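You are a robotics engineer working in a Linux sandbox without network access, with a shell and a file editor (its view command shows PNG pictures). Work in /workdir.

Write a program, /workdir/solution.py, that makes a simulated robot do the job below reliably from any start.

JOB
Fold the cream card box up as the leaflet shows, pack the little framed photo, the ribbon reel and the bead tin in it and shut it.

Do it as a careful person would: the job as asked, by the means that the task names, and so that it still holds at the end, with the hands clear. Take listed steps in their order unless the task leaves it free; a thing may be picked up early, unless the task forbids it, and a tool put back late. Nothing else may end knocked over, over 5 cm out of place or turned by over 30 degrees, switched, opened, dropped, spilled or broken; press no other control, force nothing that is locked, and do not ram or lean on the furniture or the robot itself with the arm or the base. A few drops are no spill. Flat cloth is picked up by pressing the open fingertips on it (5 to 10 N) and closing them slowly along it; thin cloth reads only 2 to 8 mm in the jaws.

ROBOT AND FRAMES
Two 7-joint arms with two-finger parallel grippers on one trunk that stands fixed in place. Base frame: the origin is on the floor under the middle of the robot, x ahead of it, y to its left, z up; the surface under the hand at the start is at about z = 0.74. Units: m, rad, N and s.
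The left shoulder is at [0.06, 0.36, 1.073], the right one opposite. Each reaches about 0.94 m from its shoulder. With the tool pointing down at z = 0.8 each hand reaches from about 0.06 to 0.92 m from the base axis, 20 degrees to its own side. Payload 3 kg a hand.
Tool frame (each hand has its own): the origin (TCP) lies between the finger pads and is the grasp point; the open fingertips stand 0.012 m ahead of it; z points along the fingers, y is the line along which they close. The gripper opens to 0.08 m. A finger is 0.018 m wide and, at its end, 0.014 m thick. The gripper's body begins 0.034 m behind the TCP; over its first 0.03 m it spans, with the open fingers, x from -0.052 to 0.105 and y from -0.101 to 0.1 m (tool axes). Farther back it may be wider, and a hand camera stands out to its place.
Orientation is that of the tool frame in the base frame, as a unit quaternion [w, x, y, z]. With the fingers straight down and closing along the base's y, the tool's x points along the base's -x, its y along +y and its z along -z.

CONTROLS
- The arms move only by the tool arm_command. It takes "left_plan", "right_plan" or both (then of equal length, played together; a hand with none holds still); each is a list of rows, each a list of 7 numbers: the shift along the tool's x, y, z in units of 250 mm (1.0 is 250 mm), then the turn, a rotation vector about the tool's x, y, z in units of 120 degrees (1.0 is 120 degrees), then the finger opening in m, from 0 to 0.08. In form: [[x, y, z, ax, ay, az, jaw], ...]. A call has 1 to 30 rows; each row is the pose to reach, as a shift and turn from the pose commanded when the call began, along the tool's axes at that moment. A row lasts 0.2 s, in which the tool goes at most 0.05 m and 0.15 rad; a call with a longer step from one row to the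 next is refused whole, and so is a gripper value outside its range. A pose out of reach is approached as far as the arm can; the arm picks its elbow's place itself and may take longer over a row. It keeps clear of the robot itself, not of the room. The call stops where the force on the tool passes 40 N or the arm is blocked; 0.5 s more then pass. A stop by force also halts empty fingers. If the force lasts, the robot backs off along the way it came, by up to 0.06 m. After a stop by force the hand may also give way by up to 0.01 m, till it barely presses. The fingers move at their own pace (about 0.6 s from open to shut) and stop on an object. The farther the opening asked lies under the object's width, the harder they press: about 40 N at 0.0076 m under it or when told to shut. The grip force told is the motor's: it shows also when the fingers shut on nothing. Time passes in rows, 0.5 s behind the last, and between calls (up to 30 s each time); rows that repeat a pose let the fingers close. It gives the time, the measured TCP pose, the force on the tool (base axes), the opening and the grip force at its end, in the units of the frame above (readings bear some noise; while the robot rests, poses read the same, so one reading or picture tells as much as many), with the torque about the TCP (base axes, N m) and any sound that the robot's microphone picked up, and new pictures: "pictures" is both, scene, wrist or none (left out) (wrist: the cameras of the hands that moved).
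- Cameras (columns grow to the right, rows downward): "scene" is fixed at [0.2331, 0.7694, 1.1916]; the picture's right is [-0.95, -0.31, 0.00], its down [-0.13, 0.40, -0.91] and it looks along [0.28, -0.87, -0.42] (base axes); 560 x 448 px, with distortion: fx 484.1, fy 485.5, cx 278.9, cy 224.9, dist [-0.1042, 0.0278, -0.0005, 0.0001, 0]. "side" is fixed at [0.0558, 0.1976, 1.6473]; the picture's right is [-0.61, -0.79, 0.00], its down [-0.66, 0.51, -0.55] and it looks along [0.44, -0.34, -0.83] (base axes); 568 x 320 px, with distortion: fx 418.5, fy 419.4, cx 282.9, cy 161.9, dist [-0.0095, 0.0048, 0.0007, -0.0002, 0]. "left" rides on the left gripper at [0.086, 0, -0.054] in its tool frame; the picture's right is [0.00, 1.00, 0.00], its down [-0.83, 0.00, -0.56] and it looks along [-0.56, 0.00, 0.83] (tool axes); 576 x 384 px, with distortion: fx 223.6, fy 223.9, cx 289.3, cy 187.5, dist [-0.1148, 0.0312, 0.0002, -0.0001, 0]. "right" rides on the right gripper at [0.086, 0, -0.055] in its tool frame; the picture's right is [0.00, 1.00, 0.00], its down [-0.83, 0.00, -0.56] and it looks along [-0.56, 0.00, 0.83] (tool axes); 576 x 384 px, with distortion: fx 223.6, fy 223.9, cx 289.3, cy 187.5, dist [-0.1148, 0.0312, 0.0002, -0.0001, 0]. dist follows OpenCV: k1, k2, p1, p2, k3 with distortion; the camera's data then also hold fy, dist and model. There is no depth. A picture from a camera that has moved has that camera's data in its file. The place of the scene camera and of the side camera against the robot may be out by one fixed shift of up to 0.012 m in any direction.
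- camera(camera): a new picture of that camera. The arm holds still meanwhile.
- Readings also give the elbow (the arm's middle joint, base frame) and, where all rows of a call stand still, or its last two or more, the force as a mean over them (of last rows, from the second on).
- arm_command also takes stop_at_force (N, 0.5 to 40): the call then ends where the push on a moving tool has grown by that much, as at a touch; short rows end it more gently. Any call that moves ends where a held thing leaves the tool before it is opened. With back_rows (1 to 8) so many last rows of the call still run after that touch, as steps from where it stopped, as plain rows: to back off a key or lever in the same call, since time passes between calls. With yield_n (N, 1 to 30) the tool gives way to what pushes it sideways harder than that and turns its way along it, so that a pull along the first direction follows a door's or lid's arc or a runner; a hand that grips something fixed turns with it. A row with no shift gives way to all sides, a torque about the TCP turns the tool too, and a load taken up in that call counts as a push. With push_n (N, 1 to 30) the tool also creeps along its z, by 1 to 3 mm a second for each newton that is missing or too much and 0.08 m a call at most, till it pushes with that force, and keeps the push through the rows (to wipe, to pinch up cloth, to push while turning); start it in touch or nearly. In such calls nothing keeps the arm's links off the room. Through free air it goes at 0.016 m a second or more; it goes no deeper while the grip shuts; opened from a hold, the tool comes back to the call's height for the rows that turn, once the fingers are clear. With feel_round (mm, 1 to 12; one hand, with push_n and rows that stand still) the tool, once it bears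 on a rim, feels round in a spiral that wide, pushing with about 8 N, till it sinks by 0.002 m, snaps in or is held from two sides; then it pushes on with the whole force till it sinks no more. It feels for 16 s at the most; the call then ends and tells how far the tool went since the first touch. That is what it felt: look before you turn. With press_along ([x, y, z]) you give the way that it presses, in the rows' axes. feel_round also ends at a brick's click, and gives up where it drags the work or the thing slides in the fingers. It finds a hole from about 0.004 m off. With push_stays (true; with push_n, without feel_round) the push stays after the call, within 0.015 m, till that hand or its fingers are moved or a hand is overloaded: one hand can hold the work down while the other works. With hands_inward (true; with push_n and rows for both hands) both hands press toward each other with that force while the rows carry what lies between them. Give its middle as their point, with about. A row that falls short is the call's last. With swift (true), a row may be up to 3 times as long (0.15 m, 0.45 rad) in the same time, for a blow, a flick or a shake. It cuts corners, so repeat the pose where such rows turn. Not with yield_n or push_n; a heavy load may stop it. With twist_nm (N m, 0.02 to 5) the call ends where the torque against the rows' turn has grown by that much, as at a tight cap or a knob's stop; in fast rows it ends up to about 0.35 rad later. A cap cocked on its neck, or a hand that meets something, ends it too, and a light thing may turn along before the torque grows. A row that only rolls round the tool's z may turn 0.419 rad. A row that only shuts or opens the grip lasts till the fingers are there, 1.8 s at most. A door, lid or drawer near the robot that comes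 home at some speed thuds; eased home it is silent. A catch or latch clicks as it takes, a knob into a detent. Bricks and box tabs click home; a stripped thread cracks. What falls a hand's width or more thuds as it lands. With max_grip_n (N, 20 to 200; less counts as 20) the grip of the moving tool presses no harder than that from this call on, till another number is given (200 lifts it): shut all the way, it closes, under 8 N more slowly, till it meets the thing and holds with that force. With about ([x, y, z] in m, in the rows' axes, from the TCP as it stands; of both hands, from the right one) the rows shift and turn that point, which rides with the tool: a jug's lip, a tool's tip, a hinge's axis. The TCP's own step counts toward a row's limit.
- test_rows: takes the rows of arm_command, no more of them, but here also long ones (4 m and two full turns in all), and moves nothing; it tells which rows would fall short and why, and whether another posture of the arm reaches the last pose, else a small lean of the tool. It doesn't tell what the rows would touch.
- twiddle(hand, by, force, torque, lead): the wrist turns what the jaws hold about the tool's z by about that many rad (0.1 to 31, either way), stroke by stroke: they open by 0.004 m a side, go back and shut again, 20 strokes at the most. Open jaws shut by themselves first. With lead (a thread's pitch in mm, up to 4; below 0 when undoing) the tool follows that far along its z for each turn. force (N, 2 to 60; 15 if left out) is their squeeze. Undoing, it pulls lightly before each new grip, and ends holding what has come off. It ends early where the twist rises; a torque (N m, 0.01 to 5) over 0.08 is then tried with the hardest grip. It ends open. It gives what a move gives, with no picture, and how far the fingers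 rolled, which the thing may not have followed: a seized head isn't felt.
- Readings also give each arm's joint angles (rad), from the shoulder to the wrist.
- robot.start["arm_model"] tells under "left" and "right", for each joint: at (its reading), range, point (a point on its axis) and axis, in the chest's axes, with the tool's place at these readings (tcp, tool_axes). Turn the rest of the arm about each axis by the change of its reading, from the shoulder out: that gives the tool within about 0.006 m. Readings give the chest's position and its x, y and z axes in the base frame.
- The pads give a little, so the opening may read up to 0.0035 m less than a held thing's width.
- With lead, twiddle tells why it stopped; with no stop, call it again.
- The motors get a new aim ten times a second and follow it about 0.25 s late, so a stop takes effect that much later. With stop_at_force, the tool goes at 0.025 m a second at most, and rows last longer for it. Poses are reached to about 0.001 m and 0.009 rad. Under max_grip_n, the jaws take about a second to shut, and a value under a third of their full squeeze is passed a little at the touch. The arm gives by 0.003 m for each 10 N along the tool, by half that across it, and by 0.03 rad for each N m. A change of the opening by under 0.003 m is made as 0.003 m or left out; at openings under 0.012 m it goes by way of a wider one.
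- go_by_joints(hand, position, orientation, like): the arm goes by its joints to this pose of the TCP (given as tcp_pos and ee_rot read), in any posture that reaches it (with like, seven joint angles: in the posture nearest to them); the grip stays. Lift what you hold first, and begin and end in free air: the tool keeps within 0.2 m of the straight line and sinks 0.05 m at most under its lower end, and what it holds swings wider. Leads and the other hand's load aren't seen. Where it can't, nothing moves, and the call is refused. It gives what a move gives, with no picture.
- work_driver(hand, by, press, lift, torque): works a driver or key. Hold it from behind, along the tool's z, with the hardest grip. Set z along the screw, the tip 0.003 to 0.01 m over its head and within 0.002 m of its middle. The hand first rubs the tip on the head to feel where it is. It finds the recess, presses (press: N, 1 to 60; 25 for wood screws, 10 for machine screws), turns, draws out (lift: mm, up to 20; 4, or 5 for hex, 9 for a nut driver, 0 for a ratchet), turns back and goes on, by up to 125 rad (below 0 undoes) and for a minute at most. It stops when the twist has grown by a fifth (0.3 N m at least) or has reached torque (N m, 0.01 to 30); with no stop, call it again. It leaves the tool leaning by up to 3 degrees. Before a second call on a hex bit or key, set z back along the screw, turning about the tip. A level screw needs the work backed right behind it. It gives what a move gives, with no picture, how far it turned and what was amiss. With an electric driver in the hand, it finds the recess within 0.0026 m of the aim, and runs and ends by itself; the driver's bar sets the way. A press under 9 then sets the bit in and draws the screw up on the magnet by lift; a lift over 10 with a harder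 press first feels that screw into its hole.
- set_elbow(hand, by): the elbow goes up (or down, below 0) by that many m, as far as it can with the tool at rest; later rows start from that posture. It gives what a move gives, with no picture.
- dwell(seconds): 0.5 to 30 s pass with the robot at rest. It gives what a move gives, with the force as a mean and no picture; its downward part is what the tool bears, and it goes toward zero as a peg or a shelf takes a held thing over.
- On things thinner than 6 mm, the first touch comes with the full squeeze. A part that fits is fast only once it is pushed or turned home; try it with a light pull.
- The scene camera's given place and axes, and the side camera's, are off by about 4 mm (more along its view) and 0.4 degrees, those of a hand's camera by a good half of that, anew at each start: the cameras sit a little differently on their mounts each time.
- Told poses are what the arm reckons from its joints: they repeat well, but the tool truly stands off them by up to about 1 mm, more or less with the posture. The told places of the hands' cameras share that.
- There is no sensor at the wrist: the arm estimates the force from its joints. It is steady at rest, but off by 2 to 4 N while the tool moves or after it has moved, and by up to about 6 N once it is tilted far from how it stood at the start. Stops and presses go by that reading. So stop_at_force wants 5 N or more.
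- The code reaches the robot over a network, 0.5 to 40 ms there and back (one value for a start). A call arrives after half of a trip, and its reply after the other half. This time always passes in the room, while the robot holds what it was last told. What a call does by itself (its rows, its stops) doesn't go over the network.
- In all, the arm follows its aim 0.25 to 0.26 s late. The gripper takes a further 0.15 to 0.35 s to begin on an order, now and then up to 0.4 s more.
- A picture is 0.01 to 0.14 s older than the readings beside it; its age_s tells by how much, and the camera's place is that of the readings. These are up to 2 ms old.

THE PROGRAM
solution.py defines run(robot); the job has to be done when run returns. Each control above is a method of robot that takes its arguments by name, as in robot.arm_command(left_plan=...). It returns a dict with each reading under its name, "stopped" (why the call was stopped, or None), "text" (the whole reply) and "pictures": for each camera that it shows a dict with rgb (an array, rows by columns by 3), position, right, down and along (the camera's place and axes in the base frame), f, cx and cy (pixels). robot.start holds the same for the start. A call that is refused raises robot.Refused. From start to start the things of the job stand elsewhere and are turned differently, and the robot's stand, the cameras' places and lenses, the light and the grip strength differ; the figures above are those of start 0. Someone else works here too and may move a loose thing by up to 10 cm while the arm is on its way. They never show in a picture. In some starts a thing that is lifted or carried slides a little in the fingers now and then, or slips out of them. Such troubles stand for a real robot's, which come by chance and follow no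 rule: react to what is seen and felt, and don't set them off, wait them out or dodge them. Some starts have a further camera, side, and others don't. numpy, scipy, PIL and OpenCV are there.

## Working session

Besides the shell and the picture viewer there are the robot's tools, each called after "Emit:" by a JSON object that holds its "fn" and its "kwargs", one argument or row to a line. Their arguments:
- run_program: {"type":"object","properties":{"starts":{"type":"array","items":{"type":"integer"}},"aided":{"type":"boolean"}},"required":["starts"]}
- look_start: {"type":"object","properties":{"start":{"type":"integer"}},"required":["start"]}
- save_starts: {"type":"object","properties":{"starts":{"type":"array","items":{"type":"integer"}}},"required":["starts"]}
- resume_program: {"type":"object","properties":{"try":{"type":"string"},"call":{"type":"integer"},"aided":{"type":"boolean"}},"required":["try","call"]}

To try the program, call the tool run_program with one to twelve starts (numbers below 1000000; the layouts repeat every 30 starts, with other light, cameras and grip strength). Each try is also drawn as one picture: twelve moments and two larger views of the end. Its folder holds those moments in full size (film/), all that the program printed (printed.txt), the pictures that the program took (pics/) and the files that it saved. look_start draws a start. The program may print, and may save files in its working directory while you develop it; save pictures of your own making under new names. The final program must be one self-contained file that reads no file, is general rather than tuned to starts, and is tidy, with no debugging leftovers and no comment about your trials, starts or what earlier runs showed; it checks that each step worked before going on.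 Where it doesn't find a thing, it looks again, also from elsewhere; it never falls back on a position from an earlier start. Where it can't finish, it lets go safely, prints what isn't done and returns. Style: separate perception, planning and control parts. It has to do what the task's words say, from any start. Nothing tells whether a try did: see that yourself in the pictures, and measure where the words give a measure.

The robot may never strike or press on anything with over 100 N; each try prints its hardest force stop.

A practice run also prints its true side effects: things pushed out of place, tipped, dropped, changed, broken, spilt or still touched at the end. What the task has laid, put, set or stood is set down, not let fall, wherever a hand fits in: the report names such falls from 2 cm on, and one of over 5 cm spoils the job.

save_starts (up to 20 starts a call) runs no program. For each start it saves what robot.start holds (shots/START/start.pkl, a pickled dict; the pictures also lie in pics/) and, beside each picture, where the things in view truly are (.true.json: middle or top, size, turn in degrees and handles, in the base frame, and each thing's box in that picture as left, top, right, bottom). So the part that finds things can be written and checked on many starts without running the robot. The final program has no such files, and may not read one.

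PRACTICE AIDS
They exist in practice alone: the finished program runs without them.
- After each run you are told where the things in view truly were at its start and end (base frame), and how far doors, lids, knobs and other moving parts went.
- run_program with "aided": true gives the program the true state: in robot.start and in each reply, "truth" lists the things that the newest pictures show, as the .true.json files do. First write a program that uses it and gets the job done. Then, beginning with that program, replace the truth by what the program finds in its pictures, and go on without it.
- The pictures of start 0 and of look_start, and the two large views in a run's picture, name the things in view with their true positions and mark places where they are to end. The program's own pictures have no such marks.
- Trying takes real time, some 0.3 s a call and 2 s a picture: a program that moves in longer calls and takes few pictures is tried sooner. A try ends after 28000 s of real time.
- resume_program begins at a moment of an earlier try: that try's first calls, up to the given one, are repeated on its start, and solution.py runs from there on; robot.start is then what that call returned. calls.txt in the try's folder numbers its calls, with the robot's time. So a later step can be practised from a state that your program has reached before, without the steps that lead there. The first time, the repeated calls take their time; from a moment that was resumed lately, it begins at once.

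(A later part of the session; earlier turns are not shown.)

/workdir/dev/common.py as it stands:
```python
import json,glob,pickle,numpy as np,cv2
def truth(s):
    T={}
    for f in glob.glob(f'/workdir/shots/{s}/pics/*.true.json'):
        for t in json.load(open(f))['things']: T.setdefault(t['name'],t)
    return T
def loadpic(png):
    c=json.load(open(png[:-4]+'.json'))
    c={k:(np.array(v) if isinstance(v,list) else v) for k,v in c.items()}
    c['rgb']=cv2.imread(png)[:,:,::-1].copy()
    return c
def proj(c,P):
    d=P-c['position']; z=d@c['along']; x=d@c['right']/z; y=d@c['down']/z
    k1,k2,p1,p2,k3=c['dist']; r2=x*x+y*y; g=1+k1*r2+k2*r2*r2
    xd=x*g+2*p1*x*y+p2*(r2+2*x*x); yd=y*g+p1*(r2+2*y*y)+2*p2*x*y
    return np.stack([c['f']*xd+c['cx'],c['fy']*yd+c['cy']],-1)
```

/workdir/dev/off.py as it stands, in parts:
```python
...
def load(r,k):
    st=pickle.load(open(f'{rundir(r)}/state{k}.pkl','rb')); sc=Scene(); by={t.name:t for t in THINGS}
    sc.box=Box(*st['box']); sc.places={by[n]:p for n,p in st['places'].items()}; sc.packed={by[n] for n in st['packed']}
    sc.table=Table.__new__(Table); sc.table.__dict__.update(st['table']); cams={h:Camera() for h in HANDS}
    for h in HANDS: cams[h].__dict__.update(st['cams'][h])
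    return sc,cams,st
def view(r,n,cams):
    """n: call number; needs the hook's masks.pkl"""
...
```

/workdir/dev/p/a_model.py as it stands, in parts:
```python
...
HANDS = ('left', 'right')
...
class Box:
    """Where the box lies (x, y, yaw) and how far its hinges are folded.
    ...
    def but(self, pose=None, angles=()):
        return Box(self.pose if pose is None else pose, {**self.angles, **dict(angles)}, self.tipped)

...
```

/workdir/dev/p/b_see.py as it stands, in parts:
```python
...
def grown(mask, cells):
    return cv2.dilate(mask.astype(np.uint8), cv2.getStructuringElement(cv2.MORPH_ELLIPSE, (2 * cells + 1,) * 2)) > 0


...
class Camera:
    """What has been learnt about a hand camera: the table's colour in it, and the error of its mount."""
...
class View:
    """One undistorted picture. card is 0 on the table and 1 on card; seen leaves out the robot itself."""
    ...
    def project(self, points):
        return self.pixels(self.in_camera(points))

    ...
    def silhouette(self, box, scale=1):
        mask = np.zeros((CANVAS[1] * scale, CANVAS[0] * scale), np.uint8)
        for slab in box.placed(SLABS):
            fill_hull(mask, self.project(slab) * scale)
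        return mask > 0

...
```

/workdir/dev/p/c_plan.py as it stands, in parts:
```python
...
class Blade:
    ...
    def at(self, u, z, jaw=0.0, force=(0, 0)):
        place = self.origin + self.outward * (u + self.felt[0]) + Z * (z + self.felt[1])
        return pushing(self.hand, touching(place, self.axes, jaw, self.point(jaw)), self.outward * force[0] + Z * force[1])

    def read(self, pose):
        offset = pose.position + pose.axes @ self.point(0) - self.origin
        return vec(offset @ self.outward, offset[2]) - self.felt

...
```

```bash
cd /workdir; cat dev/p/e_job.py; cat dev/hook.py; cat dev/res.sh dev/off.py dev/b.sh
```

```text
# ======================================================================================
# The job
# ======================================================================================

ATTEMPTS = 3
ROLL = ('front wall', 'wall top', 'inner wall')

Step = namedtuple('Step', 'what action is_done hinges')


class Job:
    def __init__(self, robot):
        self.hands, self.scene = Hands(robot), Scene()
        self.doubtful, self.rivals = [], []

    @property
    def stance(self):
        return Stance(self.scene.box)

    def angle(self, hinge):
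        return self.scene.box.angles[hinge]

    def expect(self, angles):
        """Notes the folds that a move should leave; the next look at the box measures them."""
        self.scene.box = self.scene.box.but(angles=angles)
        self.doubtful += [hinge for hinge in angles if hinge not in self.doubtful]

    # ---------------------------------------------------------------- getting about

    def travel(self, hand, goal, height=None, then=()):
        """Up, across and down to a goal; the hand turns only well away from the other one.

        With a height the hand keeps to it exactly; otherwise it flies well above the box, into a
        posture that also suits the poses to be taken then."""
        hands, stance = self.hands, self.stance
        start, other, outward = hands.aim[hand], hands.aim[HANDS[hand == 'left']].position, stance.outward(hand)
        level = TABLE_Z + (height or max(135, stance.height() + 70))
        rise, over = (shifted(pose, Z * max(0, level - pose.position[2])) for pose in (start, goal))
        turning = np.linalg.norm(turn_between(start.axes, goal.axes)) > 0.45
        apart = 240 if turning else 190 if abs((goal.position - start.position) @ stance.ex) > 80 else 0
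        leave, arrive = (shifted(pose, outward * max(0, apart - (pose.position - other) @ outward) * (apart > 0))
                         for pose in (rise, over))
        rise, leave, arrive, over = (within_reach(hand, pose) for pose in (rise, leave, arrive, over))
        way = [pose for last, pose in ((start, rise), (rise, leave)) if np.linalg.norm(pose.position - last.position) > 4]
        if not height:
            hands.move(hand, way)
            hands.fly(hand, arrive, [over, goal, *then])
            way = []
        way += [arrive, over] + [shifted(goal, Z * z) for z in (48, 36, 24, 13, 4) if z < (over.position - goal.position)[2]]
        hands.move(hand, way + [goal], trim=True)

    def watch(self):
        """Takes both hands up to their ends of the box, the outer one first."""
        stance = self.stance
        for hand in sorted(HANDS, key=lambda h: (self.hands.aim[h].position - stance.watching(h).position) @ stance.outward(h)):
            self.travel(hand, stance.watching(hand))

    def overlook(self, x, y=0.0):
        goals = {hand: Pose(vec(x, y + side * 215, TABLE_Z + 305), tool(-X, -10), OPEN) for hand, side in zip(HANDS, (1, -1))}
        for hand in HANDS[::1 if y > 0 else -1]:
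            self.hands.fly(hand, goals[hand])
        self.hands.move_both({hand: [goal] for hand, goal in goals.items()}, trim=True)
        return self.views()

    def let_go(self):
        """Opens the jaws a little and lifts both hands off whatever they were at."""
        for hand in HANDS:
            now = self.hands.measured(hand)
            self.hands.aim[hand] = now._replace(jaw=self.hands.aim[hand].jaw)
            if now.jaw > self.hands.aim[hand].jaw + 1.5:
                self.hands.grip(hand, min(OPEN, now.jaw + 8))
            start = self.hands.aim[hand]
            if start.position[2] < TABLE_Z + 150:
                self.hands.move(hand, [shifted(start, Z * (TABLE_Z + 160 - start.position[2]))], step=15)

    # ---------------------------------------------------------------- looking

    def views(self):
        return [self.hands.view(hand) for hand in HANDS]

    def survey(self):
        for x in (380, 480, 560, 380):
            views = self.overlook(x)
            self.scene.box = Scene.find_blank(views)
            if self.scene.box is None:
                continue
            views += self.overlook(self.scene.box.pose[0] + 40, self.scene.box.at(0, 64, 0)[1])
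            self.watch()
            if self.scene.survey(views + self.views(), self.scene.box):
                return
        raise Trouble('the flat box was not found')

    def inspect(self):
        """Looks at the box from both ends, and from higher up if it is not found."""
        self.watch()
        views = self.views()
        if not self.scene.follow_box(views, self.doubtful, self.rivals):
            views = self.overlook(self.scene.box.pose[0], self.scene.box.at(0, 64, 0)[1])
            if not self.scene.follow_box(views, self.doubtful, self.rivals):
                raise Trouble('the box was not found')
            self.watch()
        self.doubtful, self.rivals = [], []
        self.scene.follow_things(views)

    def confirm(self, hand):
        """A last look by the working hand, in case the box was moved meanwhile."""
        before = self.scene.box.pose
        if not self.scene.follow_box([self.hands.view(hand)]):
            raise Trouble('the box is not in sight')
        if np.linalg.norm((self.scene.box.pose - before) * (1, 1, 3)) > 9:
            raise Trouble('the box has been moved')

    def find(self, thing):
        """Looks for a thing from the usual places, then all along the table."""
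        x = self.scene.box.pose[0]
        for spot in ((x, 0), (x, 130), (x, -130), (x - 110, 0), (x + 100, 0)):
            if thing in self.scene.follow_things(self.overlook(*spot)):
                return
        raise Trouble(f'the {thing.name} was not found')

    # ---------------------------------------------------------------- moving the things and the box

    def others(self, thing):
        return {t: pose for t, pose in self.scene.places.items() if t is not thing}

    def pick(self, thing):
        """Grips a thing after a close look at it, and gives the hand that holds it."""
        scene = self.scene
        for _ in range(ATTEMPTS + 1):
            if thing not in scene.places:
                self.find(thing)
                self.watch()
            pose = scene.places.pop(thing)
            hand = nearer_hand(pose)
            turn = grasp_turn(scene.table, thing, pose, self.others(thing))
            axes = tool(vec(*heading(pose[2] + turn), 0))
            other = HANDS[hand == 'left']
            self.travel(other, self.stance.aside(other))
            self.travel(hand, Pose(on_table((0, 0), pose, 125) - axes[:, 0] * 30, axes, OPEN))
            seen = find_thing([self.hands.view(hand)], thing, CARD * (thing in scene.packed))
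            if seen is None:
                continue
            seen[2] = pose[2] if thing is REEL else pose[2] + wrap(seen[2] - pose[2], 180)
            scene.places[thing] = seen
            if np.linalg.norm((seen - pose) * (1, 1, 0.7)) > 15:
                continue
            grip = Pose(on_table((0, 0), seen, 16), tool(vec(*heading(seen[2] + turn), 0)), min(OPEN, thing.width + 22))
            self.travel(hand, grip, 70)
            if abs(self.hands.grip(hand, thing.width - 9) - thing.width) < 4:
                return hand
            self.hands.grip(hand, grip.jaw)
        raise Trouble(f'the {thing.name} could not be gripped')

    def put(self, hand, thing, place, height):
        """Carries the held thing at this height of the tool, sets it down and lets go."""
        self.travel(hand, shifted(place, Z * 4), height)
        if self.hands.measured(hand).jaw < thing.width - 5:
            raise Trouble(f'the {thing.name} slipped out of the fingers')
        self.hands.move(hand, [place], step=2)
        self.hands.grip(hand, thing.width + 4)
        self.hands.move(hand, [shifted(self.hands.aim[hand], Z * z) for z in (10, 22, 80)])

    def set_aside(self, thing, room):
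        hand = self.pick(thing)
        spot = spare_place(self.scene.table, room, thing, self.scene.places.pop(thing), self.others(thing))
        self.put(hand, thing, self.hands.aim[hand]._replace(position=on_table((0, 0), spot, 16.3)), 40)
        self.scene.places[thing] = spot

    def take_handle(self):
        stance = self.stance
        hand, grip = stance.handle(30)
        other = HANDS[hand == 'left']
        self.travel(other, stance.aside(other))
        self.travel(hand, stance.handle(30, 40)[1])
        self.hands.move(hand, [grip], step=12, trim=True)
        self.hands.grip(hand, 12)
        if not 1 < self.hands.grip(hand, 0) < 14:
            raise Trouble('the fingers missed the wall of the box')
        return hand

    def drop_handle(self, hand):
        self.hands.grip(hand, 26)
        self.hands.move(hand, [self.stance.handle(26, 50)[1]], step=15)

    def slide_box(self, goal):
        hand, box = self.take_handle(), self.scene.box
        way = [box.but(pose) for pose in slide_path(box.pose, goal)]
        self.hands.move(hand, [Stance(b).handle(0)[1] for b in way], step=12, turn=3)
        self.scene.box = way[-1]
        self.drop_handle(hand)

    def make_room(self, folds):
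        """Sets aside what lies in the way and, once it has a wall to take it by, slides the box to a good place."""
        scene = self.scene
        for _ in range(6):
            loose = {thing: pose for thing, pose in scene.places.items() if thing not in scene.packed}
            goal = work_place(scene.table, scene.box, loose, folds)
            room = room_needed(scene.table, scene.box, goal)
            blocking = in_the_way(scene.table, room, loose)
            if blocking:
                self.set_aside(blocking[0], room)
            elif goal is not scene.box.pose and self.angle(('side', self.stance.near)) > 70:
                self.slide_box(goal)
            else:
                return
            self.inspect()

    # ---------------------------------------------------------------- folding

    def hold_down(self, hand, x, y, camera_side, jaw, force):
        """Presses the card on the table with the open fingertips; the other hand then checks where it lies."""
        hands = self.hands
        contact = touching(self.scene.box.at(x, y, CARD), tool(camera_side), jaw)
        self.travel(hand, shifted(contact, Z * 6))
        idle = hands.force(hand)
        hands.move(hand, [contact, pushing(hand, contact, -0.6 * force * Z)], step=3)
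        felt = hands.force(hand) - idle
        hands.move(hand, [pushing(hand, hands.aim[hand], felt * (0.7, 0.7, 1) - force * Z)] * 2, step=3)
        if hands.force(hand)[2] - idle[2] < 0.5 * force or abs(hands.measured(hand).position[2] - contact.position[2]) > 2.5:
            raise Trouble('the fingertips do not hold the card down')
        self.confirm(HANDS[hand == 'left'])

    def lift_edge(self, blade, then):
        """Raises a flat panel: the finger feels the card's height, then bears on its cut edge and swings it up."""
        hands, hand, length = self.hands, blade.hand, blade.length
        supported = (blade.origin[0] - self.scene.table.edge) / max(0.05, -blade.outward[0]) - 30
        probe = min(length - 32, max(-35, supported))
        self.travel(hand, blade.at(probe, 9), then=[blade.at(length + 8, 2), *then])
        hands.move(hand, [blade.at(probe, CARD / 2)], step=2)
        blade.felt[1] += blade.read(hands.measured(hand))[1] - CARD
        hands.move(hand, [blade.at(probe, 7), blade.at(length + 4.5, 7), blade.at(length + 4.5, 2)], step=12)
        height = 2.6 - blade.read(hands.measured(hand))[1]
        hands.move(hand, [blade.at(length + 4.5, height), blade.on_edge(0, 0, height), blade.on_edge(0, 6.6, height)], step=2)
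        blade.felt[0] += np.clip(blade.read(hands.measured(hand))[0] - length + 1, -4, 4)
        hands.move(hand, [blade.on_edge(a, np.interp(a, (20, 60), (11, 7)), height) for a in range(0, 71, 7)])

    def fold_over(self, blade, start, peak, force, spread=False):
        """Bends a panel to a peak well past upright and holds it there, since it springs part of the way back."""
        hands, hand, length = self.hands, blade.hand, blade.length
        if start < 10:
            self.lift_edge(blade, [blade.on_face(peak)])
            hands.move(hand, [blade.at(18, length + 12), blade.at(length + 8, length)])
        else:
            self.travel(hand, blade.at(length + 8, length), then=[blade.at(length + 8, 8), blade.on_face(peak)])
        first = 20 if start < 10 else min(20, max(8, start - 15))
        way = [blade.on_face(a, np.interp(a, (120, peak), (4, force)) if force else 0, spread=spread)
               for a in np.linspace(first, peak, 15)]
        hands.move(hand, [blade.at(length + 8, 8)] + way + way[-1:] * 2)
        hands.wait(8)
        hands.move(hand, [blade.on_face(a, spread=spread) for a in np.linspace(peak, 48, 10)]
                   + [blade.at(length + 6, length - 8), blade.at(length + 6, length + 20)])

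    def fold_side(self, hinge):
        stance, side = self.stance, hinge[1]
        end = 1 if side * stance.ex[1] * stance.ey[1] > 0.2 else -1
        hand, holder = (stance.back, stance.front)[::end]
        self.hold_down(holder, 0, -97 * end, -side * stance.ex, OPEN, 28)
        blade = Blade(hand, self.scene.box, (side * SIDE_X, 50 * end), side * X, SIDE_LENGTH, end * stance.ey)
        start = self.angle(hinge)
        self.expect({hinge: 87})
        self.fold_over(blade, start, 147, 12)

    def fold_ear(self, hinge):
        name, side = hinge
        end, stance = 1 if name == 'back ear' else -1, self.stance
        hand, holder = (stance.back, stance.front)[::end]
        self.hold_down(holder, 0, -150 if end > 0 else 200, -end * stance.ey, 60, 15)
        stance = self.stance
        self.expect({hinge: 92, ('side', side): 84})
        way = [ear_pose(stance, side, end, a) for a in np.linspace(0, 150, 15)]
        self.travel(hand, ear_pose(stance, side, end, 0, 21), then=way)
        self.hands.move(hand, [ear_pose(stance, side, end, 0, 12)] + way + way[-1:])
        self.hands.wait(8)
        way = [ear_pose(stance, side, end, a)._replace(axes=way[-1].axes) for a in np.linspace(150, 55, 6)]
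        self.hands.move(hand, way + [shifted(way[-1], Z * 60)])

    def true_sides(self):
        """Pushes the side walls upright again, so that the front ears stand clear of the front crease's ends."""
        stance = self.stance
        self.hold_down(stance.back, 0, 200, stance.ey, 60, 15)
        for side in (1, -1):
            blade = Blade(stance.front, self.scene.box, (side * SIDE_X, -35), side * X, SIDE_LENGTH, -stance.ey)
            self.expect({('side', side): 87})
            self.travel(stance.front, blade.at(22, 30))
            self.hands.move(stance.front, [blade.at(u, 30) for u in (8, -3.3, -6.3, -6.3, -6.3, -6.3, -2, 14)] + [blade.at(14, 70)])

    def roll_front(self):
        """Raises the front wall, rolls the inner wall over the ears and presses its tabs home."""
        hands, stance = self.hands, self.stance
< truncated lines 290-313 >
...hands.move(hand, [press], step=10)

    def crease_back(self):
        """Folds the back wall by tipping the tray up onto it, which leaves the lid flat on the table."""
        hands, stance = self.hands, self.stance
        self.hold_down(stance.back, 0, 245, stance.ey, 60, 25)
        stance, start = self.stance, self.angle('back wall')
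        self.travel(stance.front, tipping_pose(stance, start, gap=12))
        self.scene.box.tipped = True
        self.expect({'back wall': 43})
        hands.move(stance.front, [tipping_pose(stance, start, gap=2), tipping_pose(stance, start, 11)], step=3)
        hands.move(stance.front, [tipping_pose(stance, a, 11) for a in np.linspace(start, 86, 30)])
        hands.wait(8)
        hands.move(stance.front, [tipping_pose(stance, a, np.interp(a, (50, 86), (3, 11))) for a in np.linspace(86, 50, 12)]
                   + [tipping_pose(stance, 48, gap=8), tipping_pose(stance, 45, gap=25)])

    def hold_lid(self):
        stance = self.stance
        self.travel(stance.back, stance.watching(stance.back, 370))
        self.hold_down(stance.front, 0, 136, -stance.ey, 60, 27)

    def fold_wing(self, hinge):
        self.hold_lid()
        stance, side, start = self.stance, hinge[1], self.angle(hinge)
        self.expect({hinge: 94})
        blade = Blade(stance.back, stance.box, (side * WING_X, 239), side * X, WING_LENGTH, stance.ey, 10)
        self.fold_over(blade, start, 156, 7)

    def fold_flap(self):
        self.hold_lid()
        stance, start = self.stance, self.angle('flap')
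        self.expect({'flap': 62})
        blade = Blade(stance.back, stance.box, (40 * stance.near, FLAP_Y), Y, FLAP_LENGTH, stance.homeward)
        self.fold_over(blade, start, 104, 0, spread=True)

    def set_tray_down(self):
        hand, box = self.take_handle(), self.scene.box
        self.rivals = [box]
        self.hands.move(hand, [Stance(box.but(angles={'back wall': a})).handle(0)[1]
                               for a in np.linspace(box.angles['back wall'], 0, 14)])
        self.scene.box = Box(box.pose, box.angles)
        self.expect({'back wall': 40})
        self.drop_handle(hand)

    # ---------------------------------------------------------------- packing and shutting

    def is_packed(self, thing):
        """Whether the thing was last seen on the box's floor, clear of the walls and of where flap and wings come down."""
        if thing not in self.scene.places:
            return False
        x, y, _ = self.scene.box.local(on_table(footprint(thing), self.scene.places[thing])).T
        return abs(x).max() < 76 and y.min() > -62 and y.max() < 72

    def pack(self, thing):
        stance = self.stance
        hand = self.pick(thing)
        over_lid = stance.box.local(self.hands.aim[hand].position)[1] > END_Y
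        self.scene.places.pop(thing)
        self.scene.packed.add(thing)
        self.put(hand, thing, Pose(stance.box.at(*thing.seat, 19), tool(stance.outward(hand)), thing.width - 9),
                 stance.height() + 30 if over_lid else 74)

    def shut(self):
        """One hand brings the lid over and backs the wall; the other tucks the flap in behind the front roll."""
        hands, stance = self.hands, self.stance
        front, back = stance.front, stance.back
        wall, lid = self.angle('back wall'), self.angle('lid')
        self.travel(back, stance.aside(back))
        self.travel(front, stance.poking(front, -90, 38, 35))
        hands.move(front, [stance.poking(front, -END_Y - 2, 38, 35)], step=6, trim=True)
        along = np.interp(wall + lid, (60, 85), (130, 95))
        behind = lid_pose(stance, wall, lid, along + 2, gap=14)
        self.travel(back, shifted(behind, 25 * stance.ey))
        self.expect({'back wall': 88, 'lid': 92})
        way = [behind] + [lid_pose(stance, a, lid, along) for a in np.linspace(wall, 88, 10)]
        way += [lid_pose(stance, 88, a, min(along, r), jaw) for a, r, jaw in ((10, 128, 20), (20, 120, 50), (30, 105, OPEN)) if a > lid]
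        hands.move(back, way)
        hands.move(back, [lid_pose(stance, 86, 40, 88, OPEN), spanning_pose(stance, 43, 7.5)], step=15)
        hands.move(back, [spanning_pose(stance, a) for a in (42, 32, 22)], step=5)
        hands.move(front, [stance.poking(front, -110, 40, 35), stance.poking(front, -110, 95, 30),
                           flap_pose(stance, 22, 55, gap=10)], step=20)
        hands.move(front, [flap_pose(stance, 22, a, n) for a, n in ((60, 0), (75, 1), (85, 2), (93, 3), (99, 4))], step=4)
        hands.move_both({front: [flap_pose(stance, a, 99, 4) for a in (19, 16, 13)],
                         back: [spanning_pose(stance, a) for a in (19, 16, 13)]})
        hands.move(front, [stance.poking(front, -95, 66, 25), stance.poking(front, -170, 90, 25)], step=20)
        hands.move(back, [spanning_pose(stance, a) for a in (7, 3, 0, -2)], turn=3)
        hands.wait(8)
        self.scene.box.angles['flap'] = 89
        hands.move(back, [shifted(hands.aim[back], stance.ey * y + Z * z) for y, z in ((5, 3), (12, 50))], step=5)

    # ---------------------------------------------------------------- the order of work

    def steps(self):
        def folding(what, action, least, *hinges):
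            return Step(what, action, lambda: all(self.angle(hinge) > least for hinge in hinges), hinges)

        def pair(name, action, least):
            return [folding(f'fold the {which} {name}', partial(action, (name, side)), least, (name, side))
                    for which, side in (('near', self.stance.near), ('far', -self.stance.near))]

        return [
            *pair('side', self.fold_side, 76), *pair('back ear', self.fold_ear, 65), *pair('front ear', self.fold_ear, 65),
            folding('true the sides', self.true_sides, 80, ('side', 1), ('side', -1)),
            folding('roll and lock the front wall', self.roll_front, 78, 'front wall'),
            folding('fold the back wall', self.crease_back, 28, 'back wall'),
            *pair('wing', self.fold_wing, 86), folding('fold the flap', self.fold_flap, 45, 'flap'),
            Step('set the tray down', self.set_tray_down, lambda: not self.scene.box.tipped, ()),
            *(Step(f'pack the {t.name}', partial(self.pack, t), partial(self.is_packed, t), ()) for t in THINGS),
            Step('shut the lid', self.shut, lambda: self.angle('back wall') + self.angle('lid') > 172, ())]

    def carry_out(self, step, later):
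        for _ in range(ATTEMPTS):
            try:
                if step.hinges:
                    self.make_room([s.hinges for s in (step, *later) if s.hinges])
                step.action()
            except Trouble as trouble:
                print(f'Trying to {step.what}: {trouble}.')
                self.let_go()
            self.inspect()
            if step.is_done():
                return
        raise Trouble(f'could not {step.what}')

    def run(self):
        remaining = ['fold the box', 'pack it', 'shut it']
        try:
            self.survey()
            steps = self.steps()
            for k, step in enumerate(steps):
                remaining = [later.what for later in steps[k:]]
                self.carry_out(step, steps[k + 1:])
            print('The box is folded, packed and shut.')
        except Trouble as trouble:
            print(f'Giving up: {trouble}. Not done: {", ".join(remaining)}.')
            try:
                self.let_go()
            except Trouble as second:
                print(f'The hands could not be lifted clear: {second}.')


def run(robot):
    Job(robot).run()


# ---- DEV HOOK ----
import traceback, pickle, base64, zlib, time as _time
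np.set_printoptions(precision=1, suppress=True, linewidth=200)
_SHORT = {'right side': ('side', 1), 'left side': ('side', -1), 'right front ear': ('front ear', 1), 'left front ear': ('front ear', -1),
          'right back ear': ('back ear', 1), 'left back ear': ('back ear', -1), 'front wall': 'front wall', 'wall top': 'wall top',
          'inner wall': 'inner wall', 'back wall': 'back wall', 'lid': 'lid', 'lid flap': 'flap', 'right lid wing': ('wing', 1), 'left lid wing': ('wing', -1)}
_AB = dict(zip(_SHORT.values(), 'Rs Ls RFe LFe RBe LBe F T I B L Fl Rw Lw'.split()))
_D = dict(n=0, T={}, gap=999, last=0, k=0, cpu=_time.process_time())
_call = Hands.call
def _hcall(self, control, **a):
    r = _call(self, control, **a)
    _D['n'] += 1; _D['hand'] = a.get('camera')
    if control != 'camera': _D['last'] = _D['n']; _D['T'] = {}
    tr = r.get('truth')
    if isinstance(tr, dict): tr = tr.get('things')
    if control == 'camera':
        for t in tr or []: _D['T'][t['name']] = t
    _D['gap'] = min(_D['gap'], self.gap(self.joints()))
    ex = [l for l in r['text'].split('\n') if not l.startswith(('left_', 'right_', 'chest', 'clock', 'left joints allow', 'right joints allow', 'stops so far', 'truth'))]
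    if ex and control in ('arm_command', 'dwell'): print('   !', _D['n'], ' | '.join(ex)[:200])
    return r
Hands.call = _hcall
def _report(job, tag):
    T, sc = _D['T'], job.scene
    s = f"[{_D['n']} t={job.hands.state['clock']:.0f} cpu={_time.process_time()-_D['cpu']:.0f}] {tag} box={sc.box.pose}"
    b = T.get('cream card box')
    if b and not sc.box.tipped:
        s += f" err={vec(sc.box.pose[0]-b['centre'][0]*1000, sc.box.pose[1]-b['centre'][1]*1000, wrap(sc.box.pose[2]-b['yaw']))}"
    for k, h in _SHORT.items():
        t = T.get('cream card box ' + k)
        now = (round(sc.box.angles[h]), t and round(t['now'])); was = _D.setdefault('was', {}).get(h, (0, 0))
        if abs(now[0] - was[0]) > 2.5 or (t and abs(now[1] - (was[1] or 0)) > 2.5 and now[1] > -5): _D['was'][h] = (now[0], now[1] if t else was[1]); s += f" {_AB[h]}={sc.box.angles[h]:.0f}" + (f"/{t['now']:.0f}" if t else '')
    if _D['gap'] < 15: s += f" GAP {_D['gap']:.0f}"
    _D['gap'] = 999
    print(s)
def _state(job):
    sc = job.scene
    return dict(box=(sc.box.pose, sc.box.angles, sc.box.tipped), places={t.name: p for t, p in sc.places.items()}, packed=[t.name for t in sc.packed],
                table=dict(sc.table.__dict__), cams={h: c.__dict__ for h, c in job.hands.cameras.items()}, aim={h: tuple(p) for h, p in job.hands.aim.items()},
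                start={k: job.hands.state[k] for k in ('arm_model', 'chest position', 'chest axes')}, call=_D['last'], k=_D['k'],
                job={k: v for k, v in job.__dict__.items() if k not in ('hands', 'scene', 'rivals')})
_vinit = View.__init__
def _hvinit(self, picture, camera, solids=(), balls=()):
    balls = list(balls); pickle.dump((_D['n'], _D['hand'], solids, balls), open('masks.pkl', 'ab')); _vinit(self, picture, camera, solids, balls)
View.__init__ = _hvinit
_fit = fit_box
def fit_box(*a, **k):
    f = _fit(*a, **k); _D['fit'] = (f.support, round(f.share, 2)); return f
_insp = Job.inspect
def _hinsp(self, *a, **k):
    r = _insp(self, *a, **k); _report(self, f"inspect {_D['fit']}"); return r
Job.inspect = _hinsp
_conf = Job.confirm
def _hconf(self, *a, **k):
    try: return _conf(self, *a, **k)
    finally: _report(self, f"  confirm {_D['fit']}") if VERBOSE else 0
Job.confirm = _hconf
_surv = Job.survey
def _hsurv(self):
    if RESUME:
        st = RESUME; sc = self.scene
        sc.box = Box(*st['box']); by = {t.name: t for t in THINGS}
        sc.places = {by[n]: p for n, p in st['places'].items()}; sc.packed = {by[n] for n in st['packed']}
        sc.table = Table.__new__(Table); sc.table.__dict__.update(st['table'])
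        for h in HANDS: self.hands.cameras[h].__dict__.update(st['cams'][h]); self.hands.aim[h] = Pose(*st['aim'][h])
        self.__dict__.update(st['job']); _D['n'] = _D['last'] = st['call']
        return
    _surv(self); _report(self, f"survey {_D['fit']}")
    print('   edge', self.scene.table.edge, 'things', {t.name[-5:]: p for t, p in self.scene.places.items()}, 'cam', [c.error for c in self.hands.cameras.values()])
Job.survey = _hsurv
_carry = Job.carry_out
def _hcarry(self, what, *a):
    _D['k'] += 1
    if RESUME and _D['k'] < RESUME['k']: return
    pickle.dump(_state(self), open(f"state{_D['k']}.pkl", 'wb'))
    if STOP and _D['k'] >= STOP: raise SystemExit
    print(f"== {_D['k']} {what.what} (call {_D['last']})")
    return _carry(self, what, *a)
Job.carry_out = _hcarry
_tinit = Trouble.__init__
def _htinit(self, *a):
    _tinit(self, *a); print('   TROUBLE at', _D['n'], [f'{f.name}:{f.lineno}' for f in traceback.extract_stack()[:-1] if not f.name.startswith('_')][-5:])
Trouble.__init__ = _htinit
RESUME = None; STOP = 0; VERBOSE = 0
def run(robot):
    if RESUME: robot.start.update({k: v for k, v in RESUME['start'].items()})
    try: Job(robot).run()
    except SystemExit: pass
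    except Exception: print(traceback.format_exc())
#!/bin/bash
# res.sh RUN K [STOP] [extra files]
cd /workdir; d=$(ls -d runs/$1_*); f=$(find $d -name state$2.pkl)
python3 - "$f" "${3:-0}" <<'PY' > /tmp/res.py
import sys,pickle,base64,zlib
b=open(sys.argv[1],'rb').read(); print(f"RESUME = pickle.loads(zlib.decompress(base64.b64decode({base64.b64encode(zlib.compress(b))!r}))); STOP = {sys.argv[2]}")
print(sys.argv[1],'call',pickle.loads(b)['call'],file=sys.stderr)
PY
set -- "${@:4}"
bash dev/b.sh dev/hook.py /tmp/res.py "$@"
import sys,pickle,glob,json; sys.path.insert(0,'/workdir/dev')
from common import loadpic
exec(''.join(open(f'/workdir/dev/p/{n}.py').read() for n in 'a_model b_see c_plan d_ctrl e_job'.split()))
np.set_printoptions(precision=1,suppress=True,linewidth=200)
def rundir(r): return sorted(glob.glob(f'/workdir/runs/{r}*'))[0]
def load(r,k):
    st=pickle.load(open(f'{rundir(r)}/state{k}.pkl','rb')); sc=Scene(); by={t.name:t for t in THINGS}
    sc.box=Box(*st['box']); sc.places={by[n]:p for n,p in st['places'].items()}; sc.packed={by[n] for n in st['packed']}
    sc.table=Table.__new__(Table); sc.table.__dict__.update(st['table']); cams={h:Camera() for h in HANDS}
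    for h in HANDS: cams[h].__dict__.update(st['cams'][h])
    return sc,cams,st
def view(r,n,cams):
    """n: call number; needs the hook's masks.pkl"""
    M=[]
    with open(f'{rundir(r)}/masks.pkl','rb') as f:
        try:
            while 1: M.append(pickle.load(f))
        except EOFError: pass
    i=[m[0] for m in M].index(n); _,h,solids,balls=M[i]
    files=[f for f in sorted(glob.glob(f'{rundir(r)}/pics/*.png'),key=lambda f:int(f.split('/')[-1].split('_')[0]))]
    return View(loadpic(files[len(files)-len(M)+i]),cams[h],solids,balls)
def draw(v,box=None,card=False):
    im=(np.dstack([v.card*200]*3)*np.where(v.clear[...,None],1,(1,.5,.5)) if card else v.rgb*np.where(v.seen[...,None],1,.5)).clip(0,255).astype(np.uint8).copy()
    if box is not None:
        for slab in box.placed(SLABS): cv2.polylines(im,[np.round(v.project(slab[1::2])*16).astype(np.int32)],True,(0,255,255),1,cv2.LINE_AA,4)
    return im[20:-20,20:-20,::-1]
#!/bin/bash
cd /workdir; cat dev/p/a_model.py dev/p/b_see.py dev/p/c_plan.py dev/p/d_ctrl.py dev/p/e_job.py "$@" > solution.py; python3 -c "exec(open('/workdir/solution.py').read())"
```

```bash
cd /workdir; sed -n 280,318p dev/p/e_job.py; ls runs | tail -12; ls shots | wc -l; cat dev/lay.py; python3 dev/lay.py 2>/dev/null | head -40
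```

```text
        self.hold_down(stance.back, 0, 200, stance.ey, 60, 15)
        for side in (1, -1):
            blade = Blade(stance.front, self.scene.box, (side * SIDE_X, -35), side * X, SIDE_LENGTH, -stance.ey)
            self.expect({('side', side): 87})
            self.travel(stance.front, blade.at(22, 30))
            self.hands.move(stance.front, [blade.at(u, 30) for u in (8, -3.3, -6.3, -6.3, -6.3, -6.3, -2, 14)] + [blade.at(14, 70)])

    def roll_front(self):
        """Raises the front wall, rolls the inner wall over the ears and presses its tabs home."""
        hands, stance = self.hands, self.stance
        hand, x = stance.front, 38 * stance.near
        self.hold_down(stance.back, -x, 97, -stance.homeward, OPEN, 27)
        stance = self.stance
        blade = Blade(hand, stance.box, (x, -END_Y), -Y, 95, stance.homeward)
        flat = self.angle('front wall') + self.angle('wall top') + self.angle('inner wall') < 12
        self.expect(dict(zip(ROLL, (89, 85, 95))))
        if flat:
            lifter = Blade(hand, stance.box, (0, -125), -Y, 46.5, stance.homeward)
            self.lift_edge(lifter, [blade.at(104, 4), blade.at(-20, 10)])
            hands.wait(5)
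            blade.felt = lifter.felt
            hands.move(hand, [blade.at(70, 62), blade.at(104, 58)])
        else:
            self.travel(hand, blade.at(104, 58))
        for way in roll_paths(blade):
            hands.move(hand, way, step=8)
        hands.move(hand, pinch_path(stance, blade))
        if not 6 < hands.measured(hand).jaw < 12.5:
            raise Trouble('the inner wall did not come upright')
        hands.grip(hand, 30)
        press = touching(stance.box.at(x, -68, 70), tool(stance.homeward), 0)
        hands.move(hand, [shifted(hands.aim[hand], Z * 65)] + [press] * 4 + [shifted(press, -16 * Z)], step=15, trim=True)
        hands.move(hand, [shifted(press, -z * Z) for z in (20, 22, 24, 26, 28, 30, 30, 30)])
        hands.move(hand, [press], step=10)

    def crease_back(self):
        """Folds the back wall by tipping the tray up onto it, which leaves the lid flat on the table."""
        hands, stance = self.hands, self.stance
        self.hold_down(stance.back, 0, 245, stance.ey, 60, 25)
065_start16
065_start17
065_start23
065_start28
065_start7
065_start9
066_start5
067_start5
068_start0
068_start14
068_start22
068_start7
30
import sys; sys.path.insert(0,'/workdir/dev')
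from common import *
for s in range(30):
    T=truth(s); b=T['cream card box']
    o=' '.join(f"{n.split()[-1]}({T[n]['centre'][0]*1000:.0f},{T[n]['centre'][1]*1000:.0f},{T[n]['yaw']:.0f})" for n in T if not n.startswith('cream card box'))
    print(s,f"box({b['centre'][0]*1000:.0f},{b['centre'][1]*1000:.0f},{b['yaw']:.0f})",o)
print(json.dumps({k:v for k,v in truth(5).items() if not k.startswith('cream card box ')})[:2500])
0 box(522,-85,4) photo(601,257,-106) reel(454,310,-71) tin(514,-339,-103)
1 box(676,89,173) photo(755,330,-103) reel(641,355,-68) tin(670,-274,-80)
2 box(609,-3,153) photo(708,222,-86) reel(562,257,-70) tin(600,-403,-76)
3 box(627,125,175) photo(738,387,-107) reel(592,349,-89) tin(646,-232,-72)
4 box(609,97,167) photo(737,325,-92) reel(577,332,-89) tin(612,-283,-105)
5 box(512,-13,-177) photo(645,230,-71) reel(509,235,-103) tin(553,-365,-85)
6 box(535,-15,177) photo(599,239,-127) reel(501,258,-103) tin(530,-399,-87)
7 box(496,51,-169) photo(597,273,-109) reel(396,273,-64) tin(478,-349,-82) leaflet(748,-115,-84)
8 box(543,101,168) photo(593,353,-87) reel(447,344,-88) tin(542,-287,-97) leaflet(806,-60,-105)
9 box(620,25,179) photo(667,307,-74) reel(530,287,-102) tin(608,-348,-75)
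10 box(600,47,-166) photo(678,302,-98) reel(523,307,-113) tin(595,-333,-113)
11 box(474,35,-170) photo(576,297,-83) reel(399,306,-79) tin(478,-336,-67) leaflet(803,-64,-77)
12 box(610,67,-158) photo(718,311,-87) reel(566,340,-103) tin(649,-274,-71)
13 box(673,26,8) photo(779,359,-108) reel(600,403,-95) tin(669,-225,-77) base(641,-364,75)
14 box(722,93,143) photo(769,367,-88) reel(640,305,-92) tin(665,-295,-57)
15 box(602,-87,2) photo(738,277,-82) reel(590,284,-97) tin(634,-335,-109)
16 box(616,28,-160) photo(708,255,-109) reel(590,292,-67) tin(638,-343,-100)
17 box(509,38,-170) photo(580,319,-68) reel(437,266,-73) tin(463,-336,-78)
18 box(517,70,-158) photo(604,315,-101) reel(486,345,-109) tin(542,-277,-123)
19 box(620,-137,-26) photo(702,270,-70) reel(604,203,-104) tin(617,-391,-75) base(689,-524,104)
20 box(517,86,176) photo(622,358,-110) reel(463,337,-101) tin(560,-270,-74)
21 box(633,129,-169) photo(744,376,-105) reel(565,366,-121) tin(660,-257,-79)
22 box(618,-20,-141) photo(707,216,-107) reel(588,208,-70) tin(602,-366,-85)
23 box(581,71,-179) photo(641,312,-57) reel(498,357,-94) tin(554,-293,-89) leaflet(813,-71,-97)
24 box(641,36,154) photo(730,315,-93) reel(585,292,-80) tin(612,-324,-71)
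25 box(712,19,-167) photo(789,295,-106) reel(661,241,-60) tin(693,-351,-86) base(661,-485,74)
26 box(716,87,-172) photo(741,344,-96) reel(625,359,-87) tin(705,-290,-76) base(719,-435,110)
27 box(471,-179,-18) photo(597,177,-64) reel(480,178,-83) tin(553,-449,-67)
28 box(567,0,-173) photo(612,251,-79) reel(484,223,-106) tin(511,-396,-103) leaflet(855,-116,-102)
29 box(565,-57,-178) photo(652,184,-81) reel(543,192,-81) tin(596,-421,-76)
{"cream card box": {"name": "cream card box", "centre": [0.512, -0.013, 0.741], "size": [0.173, 0.153, 0.003], "yaw": -177.0, "tilt": 0, "foot_top_z": [0.74, 0.743], "box": [267, 150, 342, 211]}, "little framed photo": {"name": "little framed photo", "centre": [0.645, 0.23, 0.748], "size": [0.054, 0.074, 0.017], "yaw": -71.0, "tilt": 0, "foot_top_z": [0.74, 0.757], "box": [371, 144, 398, 166]}, "ribbon reel": {"name": "ribbon reel", "centre": [0.509, 0.235, 0.749], "size": [0.05, 0.05, 0.018], "yaw": -103.0, "tilt": 0, "foot_top_z": [0.74, 0.758], "box": [343, 126, 359, 141]}, "bead tin": {"name": "bead tin", "centre": [0.553, -0.365, 0.749], "size": [0.062, 0.042, 0.018], "yaw": -85.0, "tilt": 0, "foot_top_z": [0.74, 0.758], "box": [210, 255, 240, 286]}}
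```

```bash
cd /workdir; cat runs/068_start14/printed.txt | cut -c1-220; echo ------; cat runs/068_start7/printed.txt | cut -c1-220
```

```text
[41 t=80 cpu=37] survey (75, 0.69) box=[723.1  91.7 143.3] err=[ 1.1 -1.3  0.3]
   edge 484.0 things {'photo': array([770.4, 363. ,  91.2]), ' reel': array([640.8, 302.6,   0.6]), 'd tin': array([ 662.2, -289.9,   34.3])} cam [array([ 0.4,  0.2,  0.3,  1. ,  2.6,  1.7, -1.2]), array([ 0.2,  0.1,  0.
== 1 fold the near side (call 39)
[59 t=112 cpu=41] inspect (123, 0.69) box=[723.6  91.9 143.1] err=[ 1.6 -1.1  0.1]
[89 t=156 cpu=46] inspect (100, 0.56) box=[723.3  92.1 143.2] err=[ 1.3 -0.9  0.2]
[112 t=209 cpu=51] inspect (107, 0.57) box=[724.3  90.1 142.3] err=[0.3 0.1 0.3] Rs=84 GAP 12
== 2 fold the far side (call 110)
[129 t=242 cpu=56] inspect (89, 0.68) box=[594.2  20.8 180.4] err=[1.2 0.8 0.4] Rs=73
   TROUBLE at 134 ['run:1492', 'carry_out:1476', 'fold_side:1305', 'hold_down:1269', 'confirm:1157']
Trying to fold the far side: the box is not in sight.
[140 t=262 cpu=60] inspect (96, 0.74) box=[594.4  20.6 180.2] err=[1.4 0.6 0.2] Rs=66
   TROUBLE at 145 ['run:1492', 'carry_out:1476', 'fold_side:1305', 'hold_down:1269', 'confirm:1157']
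Trying to fold the far side: the box is not in sight.
[151 t=282 cpu=64] inspect (98, 0.75) box=[593.3  20.5 180.3] err=[1.3 0.5 0.3] Rs=63
   TROUBLE at 156 ['run:1492', 'carry_out:1476', 'fold_side:1305', 'hold_down:1269', 'confirm:1157']
Trying to fold the far side: the box is not in sight.
[162 t=302 cpu=69] inspect (82, 0.64) box=[591.4  19.5 180.4] err=[0.4 0.5 0.4] Rs=60
   TROUBLE at 162 ['<module>:74', 'run:1592', 'run:1492', 'carry_out:1483']
Giving up: could not fold the far side. Not done: fold the far side, fold the near back ear, fold the far back ear, fold the near front ear, fold the far front ear, true the sides, roll and lock the front wall, fold the 
------
[32 t=59 cpu=33] survey (78, 0.71) box=[495.7  51.6 190.5] err=[-0.3  0.6 -0.5]
   edge 280.0 things {'photo': array([596.1, 272. ,  70.7]), ' reel': array([395.4, 272.3,   2.4]), 'd tin': array([ 478.3, -345. ,    7.7])} cam [array([ 0. ,  0. , -0.2,  0.9,  2.8, -0.4,  0.3]), array([-0.6,  0.3,  0.
== 1 fold the near side (call 30)
[50 t=92 cpu=38] inspect (151, 0.76) box=[495.5  51.6 190.6] err=[-0.5  0.6 -0.4]
[73 t=142 cpu=42] inspect (158, 0.77) box=[495.6  50.7 190.1] err=[-1.4  0.7  0.1] Rs=87 GAP 11
== 2 fold the far side (call 71)
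[99 t=192 cpu=49] inspect (223, 0.52) box=[379.2  40.9 180.4] Rs=98
[122 t=244 cpu=55] inspect (130, 0.58) box=[377.3  41.  181.2] err=[-0.7  1.   0.2] Rs=108 Ls=88 GAP 12
== 3 fold the near back ear (call 120)
[141 t=286 cpu=60] inspect (127, 0.82) box=[376.8  41.  181.2] err=[-1.2  1.   0.2] Rs=84 RBe=92
== 4 fold the far back ear (call 139)
[160 t=328 cpu=64] inspect (130, 0.87) box=[376.8  41.1 181.3] err=[-1.2  0.1  0.3] Ls=82 LBe=92/92
== 5 fold the near front ear (call 158)
[178 t=356 cpu=66] inspect (130, 0.87) box=[376.9  41.3 181.2] err=[-1.1  0.3  0.2] RBe=92/92
[196 t=382 cpu=69] inspect (126, 0.87) box=[376.9  41.1 181.2] err=[-1.1  0.1  0.2]
[213 t=414 cpu=72] inspect (188, 0.87) box=[509.6 100.5 180.3] err=[-0.4  0.5  0.3] Rs=87
[232 t=454 cpu=77] inspect (191, 0.88) box=[509.4 100.3 180.2] err=[-0.6  0.3  0.2] Rs=82 RFe=92/92
== 6 fold the far front ear (call 230)
[251 t=496 cpu=81] inspect (191, 0.88) box=[509.4 100.1 180.2] err=[-0.6  0.1  0.2] LFe=92/91
== 7 true the sides (call 249)
[271 t=526 cpu=85] inspect (204, 0.89) box=[505.8  98.9 180.8] err=[-0.2  0.9 -0.2] Rs=88 Ls=88
== 8 roll and lock the front wall (call 269)
   ! 288 stopped in row 25 (left hand): the held thing left the tool; the commanded pose is now the measured one
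   TROUBLE at 288 ['run:1492', 'carry_out:1476', 'roll_front:1354', 'move:996', 'move_both:991']
Trying to roll and lock the front wall: stopped in row 25 (left hand): the held thing left the tool; the commanded pose is now the measured one.
[298 t=593 cpu=89] inspect (191, 0.91) box=[506.3 104.6 179.7] err=[-0.7  0.6 -0.3] RFe=93/89 F=52/52 T=84/56 I=92/49 GAP 15
   ! 308 stopped in row 13 (left hand): the force on the tool passed its limit at 40 N (the readings are from after the stop); the commanded pose is now the measured one
   TROUBLE at 308 ['run:1492', 'carry_out:1476', 'roll_front:1353', 'move:996', 'move_both:991']
Trying to roll and lock the front wall: stopped in row 13 (left hand): the force on the tool passed its limit at 40 N (the readings are from after the stop); the commanded pose is now the measured one.
[318 t=637 cpu=93] inspect (181, 0.89) box=[506.7 100.5 179.9] err=[-1.3  0.5 -0.1] RFe=93/92 I=96/24 GAP 11
   ! 328 stopped in row 15 (left hand): the force on the tool passed its limit at 43 N (the readings are from after the stop); the commanded pose is now the measured one
   TROUBLE at 328 ['run:1492', 'carry_out:1476', 'roll_front:1353', 'move:996', 'move_both:991']
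Trying to roll and lock the front wall: stopped in row 15 (left hand): the force on the tool passed its limit at 43 N (the readings are from after the stop); the commanded pose is now the measured one.
[338 t=682 cpu=98] inspect (179, 0.86) box=[507.7  97.6 179.9] err=[-1.3  0.6 -0.1] T=84/62 I=92/9 GAP 11
   TROUBLE at 338 ['<module>:74', 'run:1592', 'run:1492', 'carry_out:1483']
Giving up: could not roll and lock the front wall. Not done: roll and lock the front wall, fold the back wall, fold the near wing, fold the far wing, fold the flap, set the tray down, pack the little framed photo, pack t
```

```bash
cd /workdir; cat dev/common.py; ls runs/068_start14/pics | head -60 | tr '\n' ' '; python3 - <<'E'
exec(open('/workdir/dev/off.py').read())
sc,cams,st=load('068_start14',2)
for h in HANDS: print(h,cams[h].__dict__)
b=Box((594.2,20.8,180.4)).but(angles={('side',1):86})
for n in (128,129,134):
    v=view('068_start14',n,cams)
    for nm,pts in dict(front=[(0,-160,3),(0,-100,3)],floor=[(0,0,3)],lid=[(0,150,3),(0,250,3)],table=[(-150,-170,0),(-170,0,0),(-150,200,0),(0,-210,0),(0,340,0)]).items():
        for p in pts:
            px=v.project(b.at(*p)); u,w=np.round(px).astype(int)
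            if 3<u<655 and 3<w<435: print(n,nm,p,v.rgb[w-2:w+3,u-2:u+3].mean((0,1)),round(float(v.red[w-2:w+3,u-2:u+3].mean()),3),round(float(v.blue[w-2:w+3,u-2:u+3].mean()),3))
E
```

```text
import json,glob,pickle,numpy as np,cv2
def truth(s):
    T={}
    for f in glob.glob(f'/workdir/shots/{s}/pics/*.true.json'):
        for t in json.load(open(f))['things']: T.setdefault(t['name'],t)
    return T
def loadpic(png):
    c=json.load(open(png[:-4]+'.json'))
    c={k:(np.array(v) if isinstance(v,list) else v) for k,v in c.items()}
    c['rgb']=cv2.imread(png)[:,:,::-1].copy()
    return c
def proj(c,P):
    d=P-c['position']; z=d@c['along']; x=d@c['right']/z; y=d@c['down']/z
    k1,k2,p1,p2,k3=c['dist']; r2=x*x+y*y; g=1+k1*r2+k2*r2*r2
    xd=x*g+2*p1*x*y+p2*(r2+2*x*x); yd=y*g+p1*(r2+2*y*y)+2*p2*x*y
    return np.stack([c['f']*xd+c['cx'],c['fy']*yd+c['cy']],-1)
000_left.json 000_left.png 000_right.json 000_right.png 000_scene.json 000_scene.png 000_side.json 000_side.png 005_left.json 005_left.png 006_right.json 006_right.png 011_left.json 011_left.png 012_right.json 012_right.png 017_left.json 017_left.png 018_right.json 018_right.png 027_left.json 027_left.png 028_right.json 028_right.png 033_left.json 033_left.png 034_right.json 034_right.png 039_left.json 039_left.png 040_right.json 040_right.png 048_left.json 048_left.png 049_right.json 049_right.png 055_left.json 055_left.png 070_left.json 070_left.png 071_right.json 071_right.png 077_right.json 077_right.png 086_right.json 086_right.png 091_right.json 091_right.png 105_left.json 105_left.png 106_right.json 106_right.png 112_left.json 112_left.png 133_left.json 133_left.png 134_right.json 134_right.png 152_left.json 152_left.png left {'table_colour': (np.float32(-0.005113125), np.float32(-0.09698272)), 'error': array([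 0.4,  0.2,  0.3,  1. ,  2.6,  1.7, -1.2])}
right {'table_colour': (np.float32(-0.006133795), np.float32(-0.09849763)), 'error': array([ 0.2,  0.1,  0.5, -3.6,  0.8, -0.7, -0.5])}
128 front (0, -160, 3) [244.8 226.6 193. ] 0.081 -0.06
128 front (0, -100, 3) [246.4 230.  198.4] 0.073 -0.048
128 floor (0, 0, 3) [232.5 216.2 186.2] 0.077 -0.05
128 lid (0, 150, 3) [156.3 142.4 118.8] 0.096 -0.079
128 lid (0, 250, 3) [163.9 152.9 135.8] 0.074 -0.022
128 table (-150, -170, 0) [207.1 208.3 188.9] -0.001 0.001
128 table (-170, 0, 0) [78.4 74.3 68.1] 0.055 0.014
128 table (-150, 200, 0) [150.1 151.1 136.9] -0.002 0.001
128 table (0, -210, 0) [185.3 185.3 166.1] 0.005 -0.01
128 table (0, 340, 0) [173.7 168.4 160.8] 0.029 0.061
129 front (0, -160, 3) [245.5 234.8 206.6] 0.05 -0.027
129 front (0, -100, 3) [253.  243.9 218. ] 0.042 -0.012
129 floor (0, 0, 3) [241.2 227.5 198.9] 0.064 -0.034
129 lid (0, 150, 3) [162.5 147.6 123.2] 0.1 -0.077
129 lid (0, 250, 3) [101.5  89.9  70.9] 0.123 -0.127
129 table (-150, -170, 0) [220.6 221.9 201.7] 0.001 0.005
129 table (-170, 0, 0) [23.9 20.6 16.4] 0.13 -0.091
129 table (-150, 200, 0) [165.2 166.8 150.8] -0.003 -0.0
129 table (0, -210, 0) [165.6 161.5 143. ] 0.033 -0.024
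129 table (0, 340, 0) [116.6 118.  103.8] -0.006 -0.026
134 front (0, -160, 3) [249.9 231.  197.1] 0.083 -0.059
134 front (0, -100, 3) [251.5 235.  202.9] 0.072 -0.047
134 floor (0, 0, 3) [174.9 158.7 133. ] 0.103 -0.081
134 lid (0, 150, 3) [117.3 109.4  97.1] 0.076 -0.025
134 lid (0, 250, 3) [169.9 159.5 145. ] 0.067 0.004
134 table (-150, -170, 0) [212.  213.2 193.4] -0.0 0.001
134 table (-170, 0, 0) [80.7 75.8 69.6] 0.065 0.016
134 table (-150, 200, 0) [151.6 153.1 138.2] -0.004 -0.003
134 table (0, -210, 0) [189.9 189.8 170.2] 0.006 -0.009
134 table (0, 340, 0) [177.3 171.6 164.1] 0.031 0.062
```

```bash
cd /workdir; cat > /tmp/col.py <<'E'
exec(open('/workdir/dev/off.py').read())
from common import truth
import matplotlib; matplotlib.use('Agg'); import matplotlib.pyplot as plt
fig,ax=plt.subplots(5,6,figsize=(20,13))
for s in range(30):
    T=truth(s); b=T['cream card box']; box=Box((b['centre'][0]*1000,b['centre'][1]*1000,b['yaw']))
    a=ax.flat[s]
    for h,c in (('left','r'),('right','b')):
        pic=loadpic(f'/workdir/shots/{s}/pics/000_{h}.png'); cam=Camera(); v=View(pic,cam)
        v.seen[250:]=False
        sil=v.silhouette(box); inner=~grown(~sil,5)&v.seen; ring=grown(sil,14)&~grown(sil,5)&v.seen
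        k=np.random.rand(*sil.shape)<0.15
        a.plot(v.rgb[...,0][inner&k],v.red[inner&k],c+'.',ms=1); a.plot(v.rgb[...,0][ring&k],v.red[ring&k],'g.',ms=1)
    a.set_xlim(60,258); a.set_ylim(-.04,.18); a.set_title(str(s)); a.grid()
plt.tight_layout(); plt.savefig('/workdir/out/col.png',dpi=80)
E
python3 /tmp/col.py
```

```text
Traceback (most recent call last):
  File "/tmp/col.py", line 3, in <module>
    import matplotlib; matplotlib.use('Agg'); import matplotlib.pyplot as plt
    ^^^^^^^^^^^^^^^^^
ModuleNotFoundError: No module named 'matplotlib'
```

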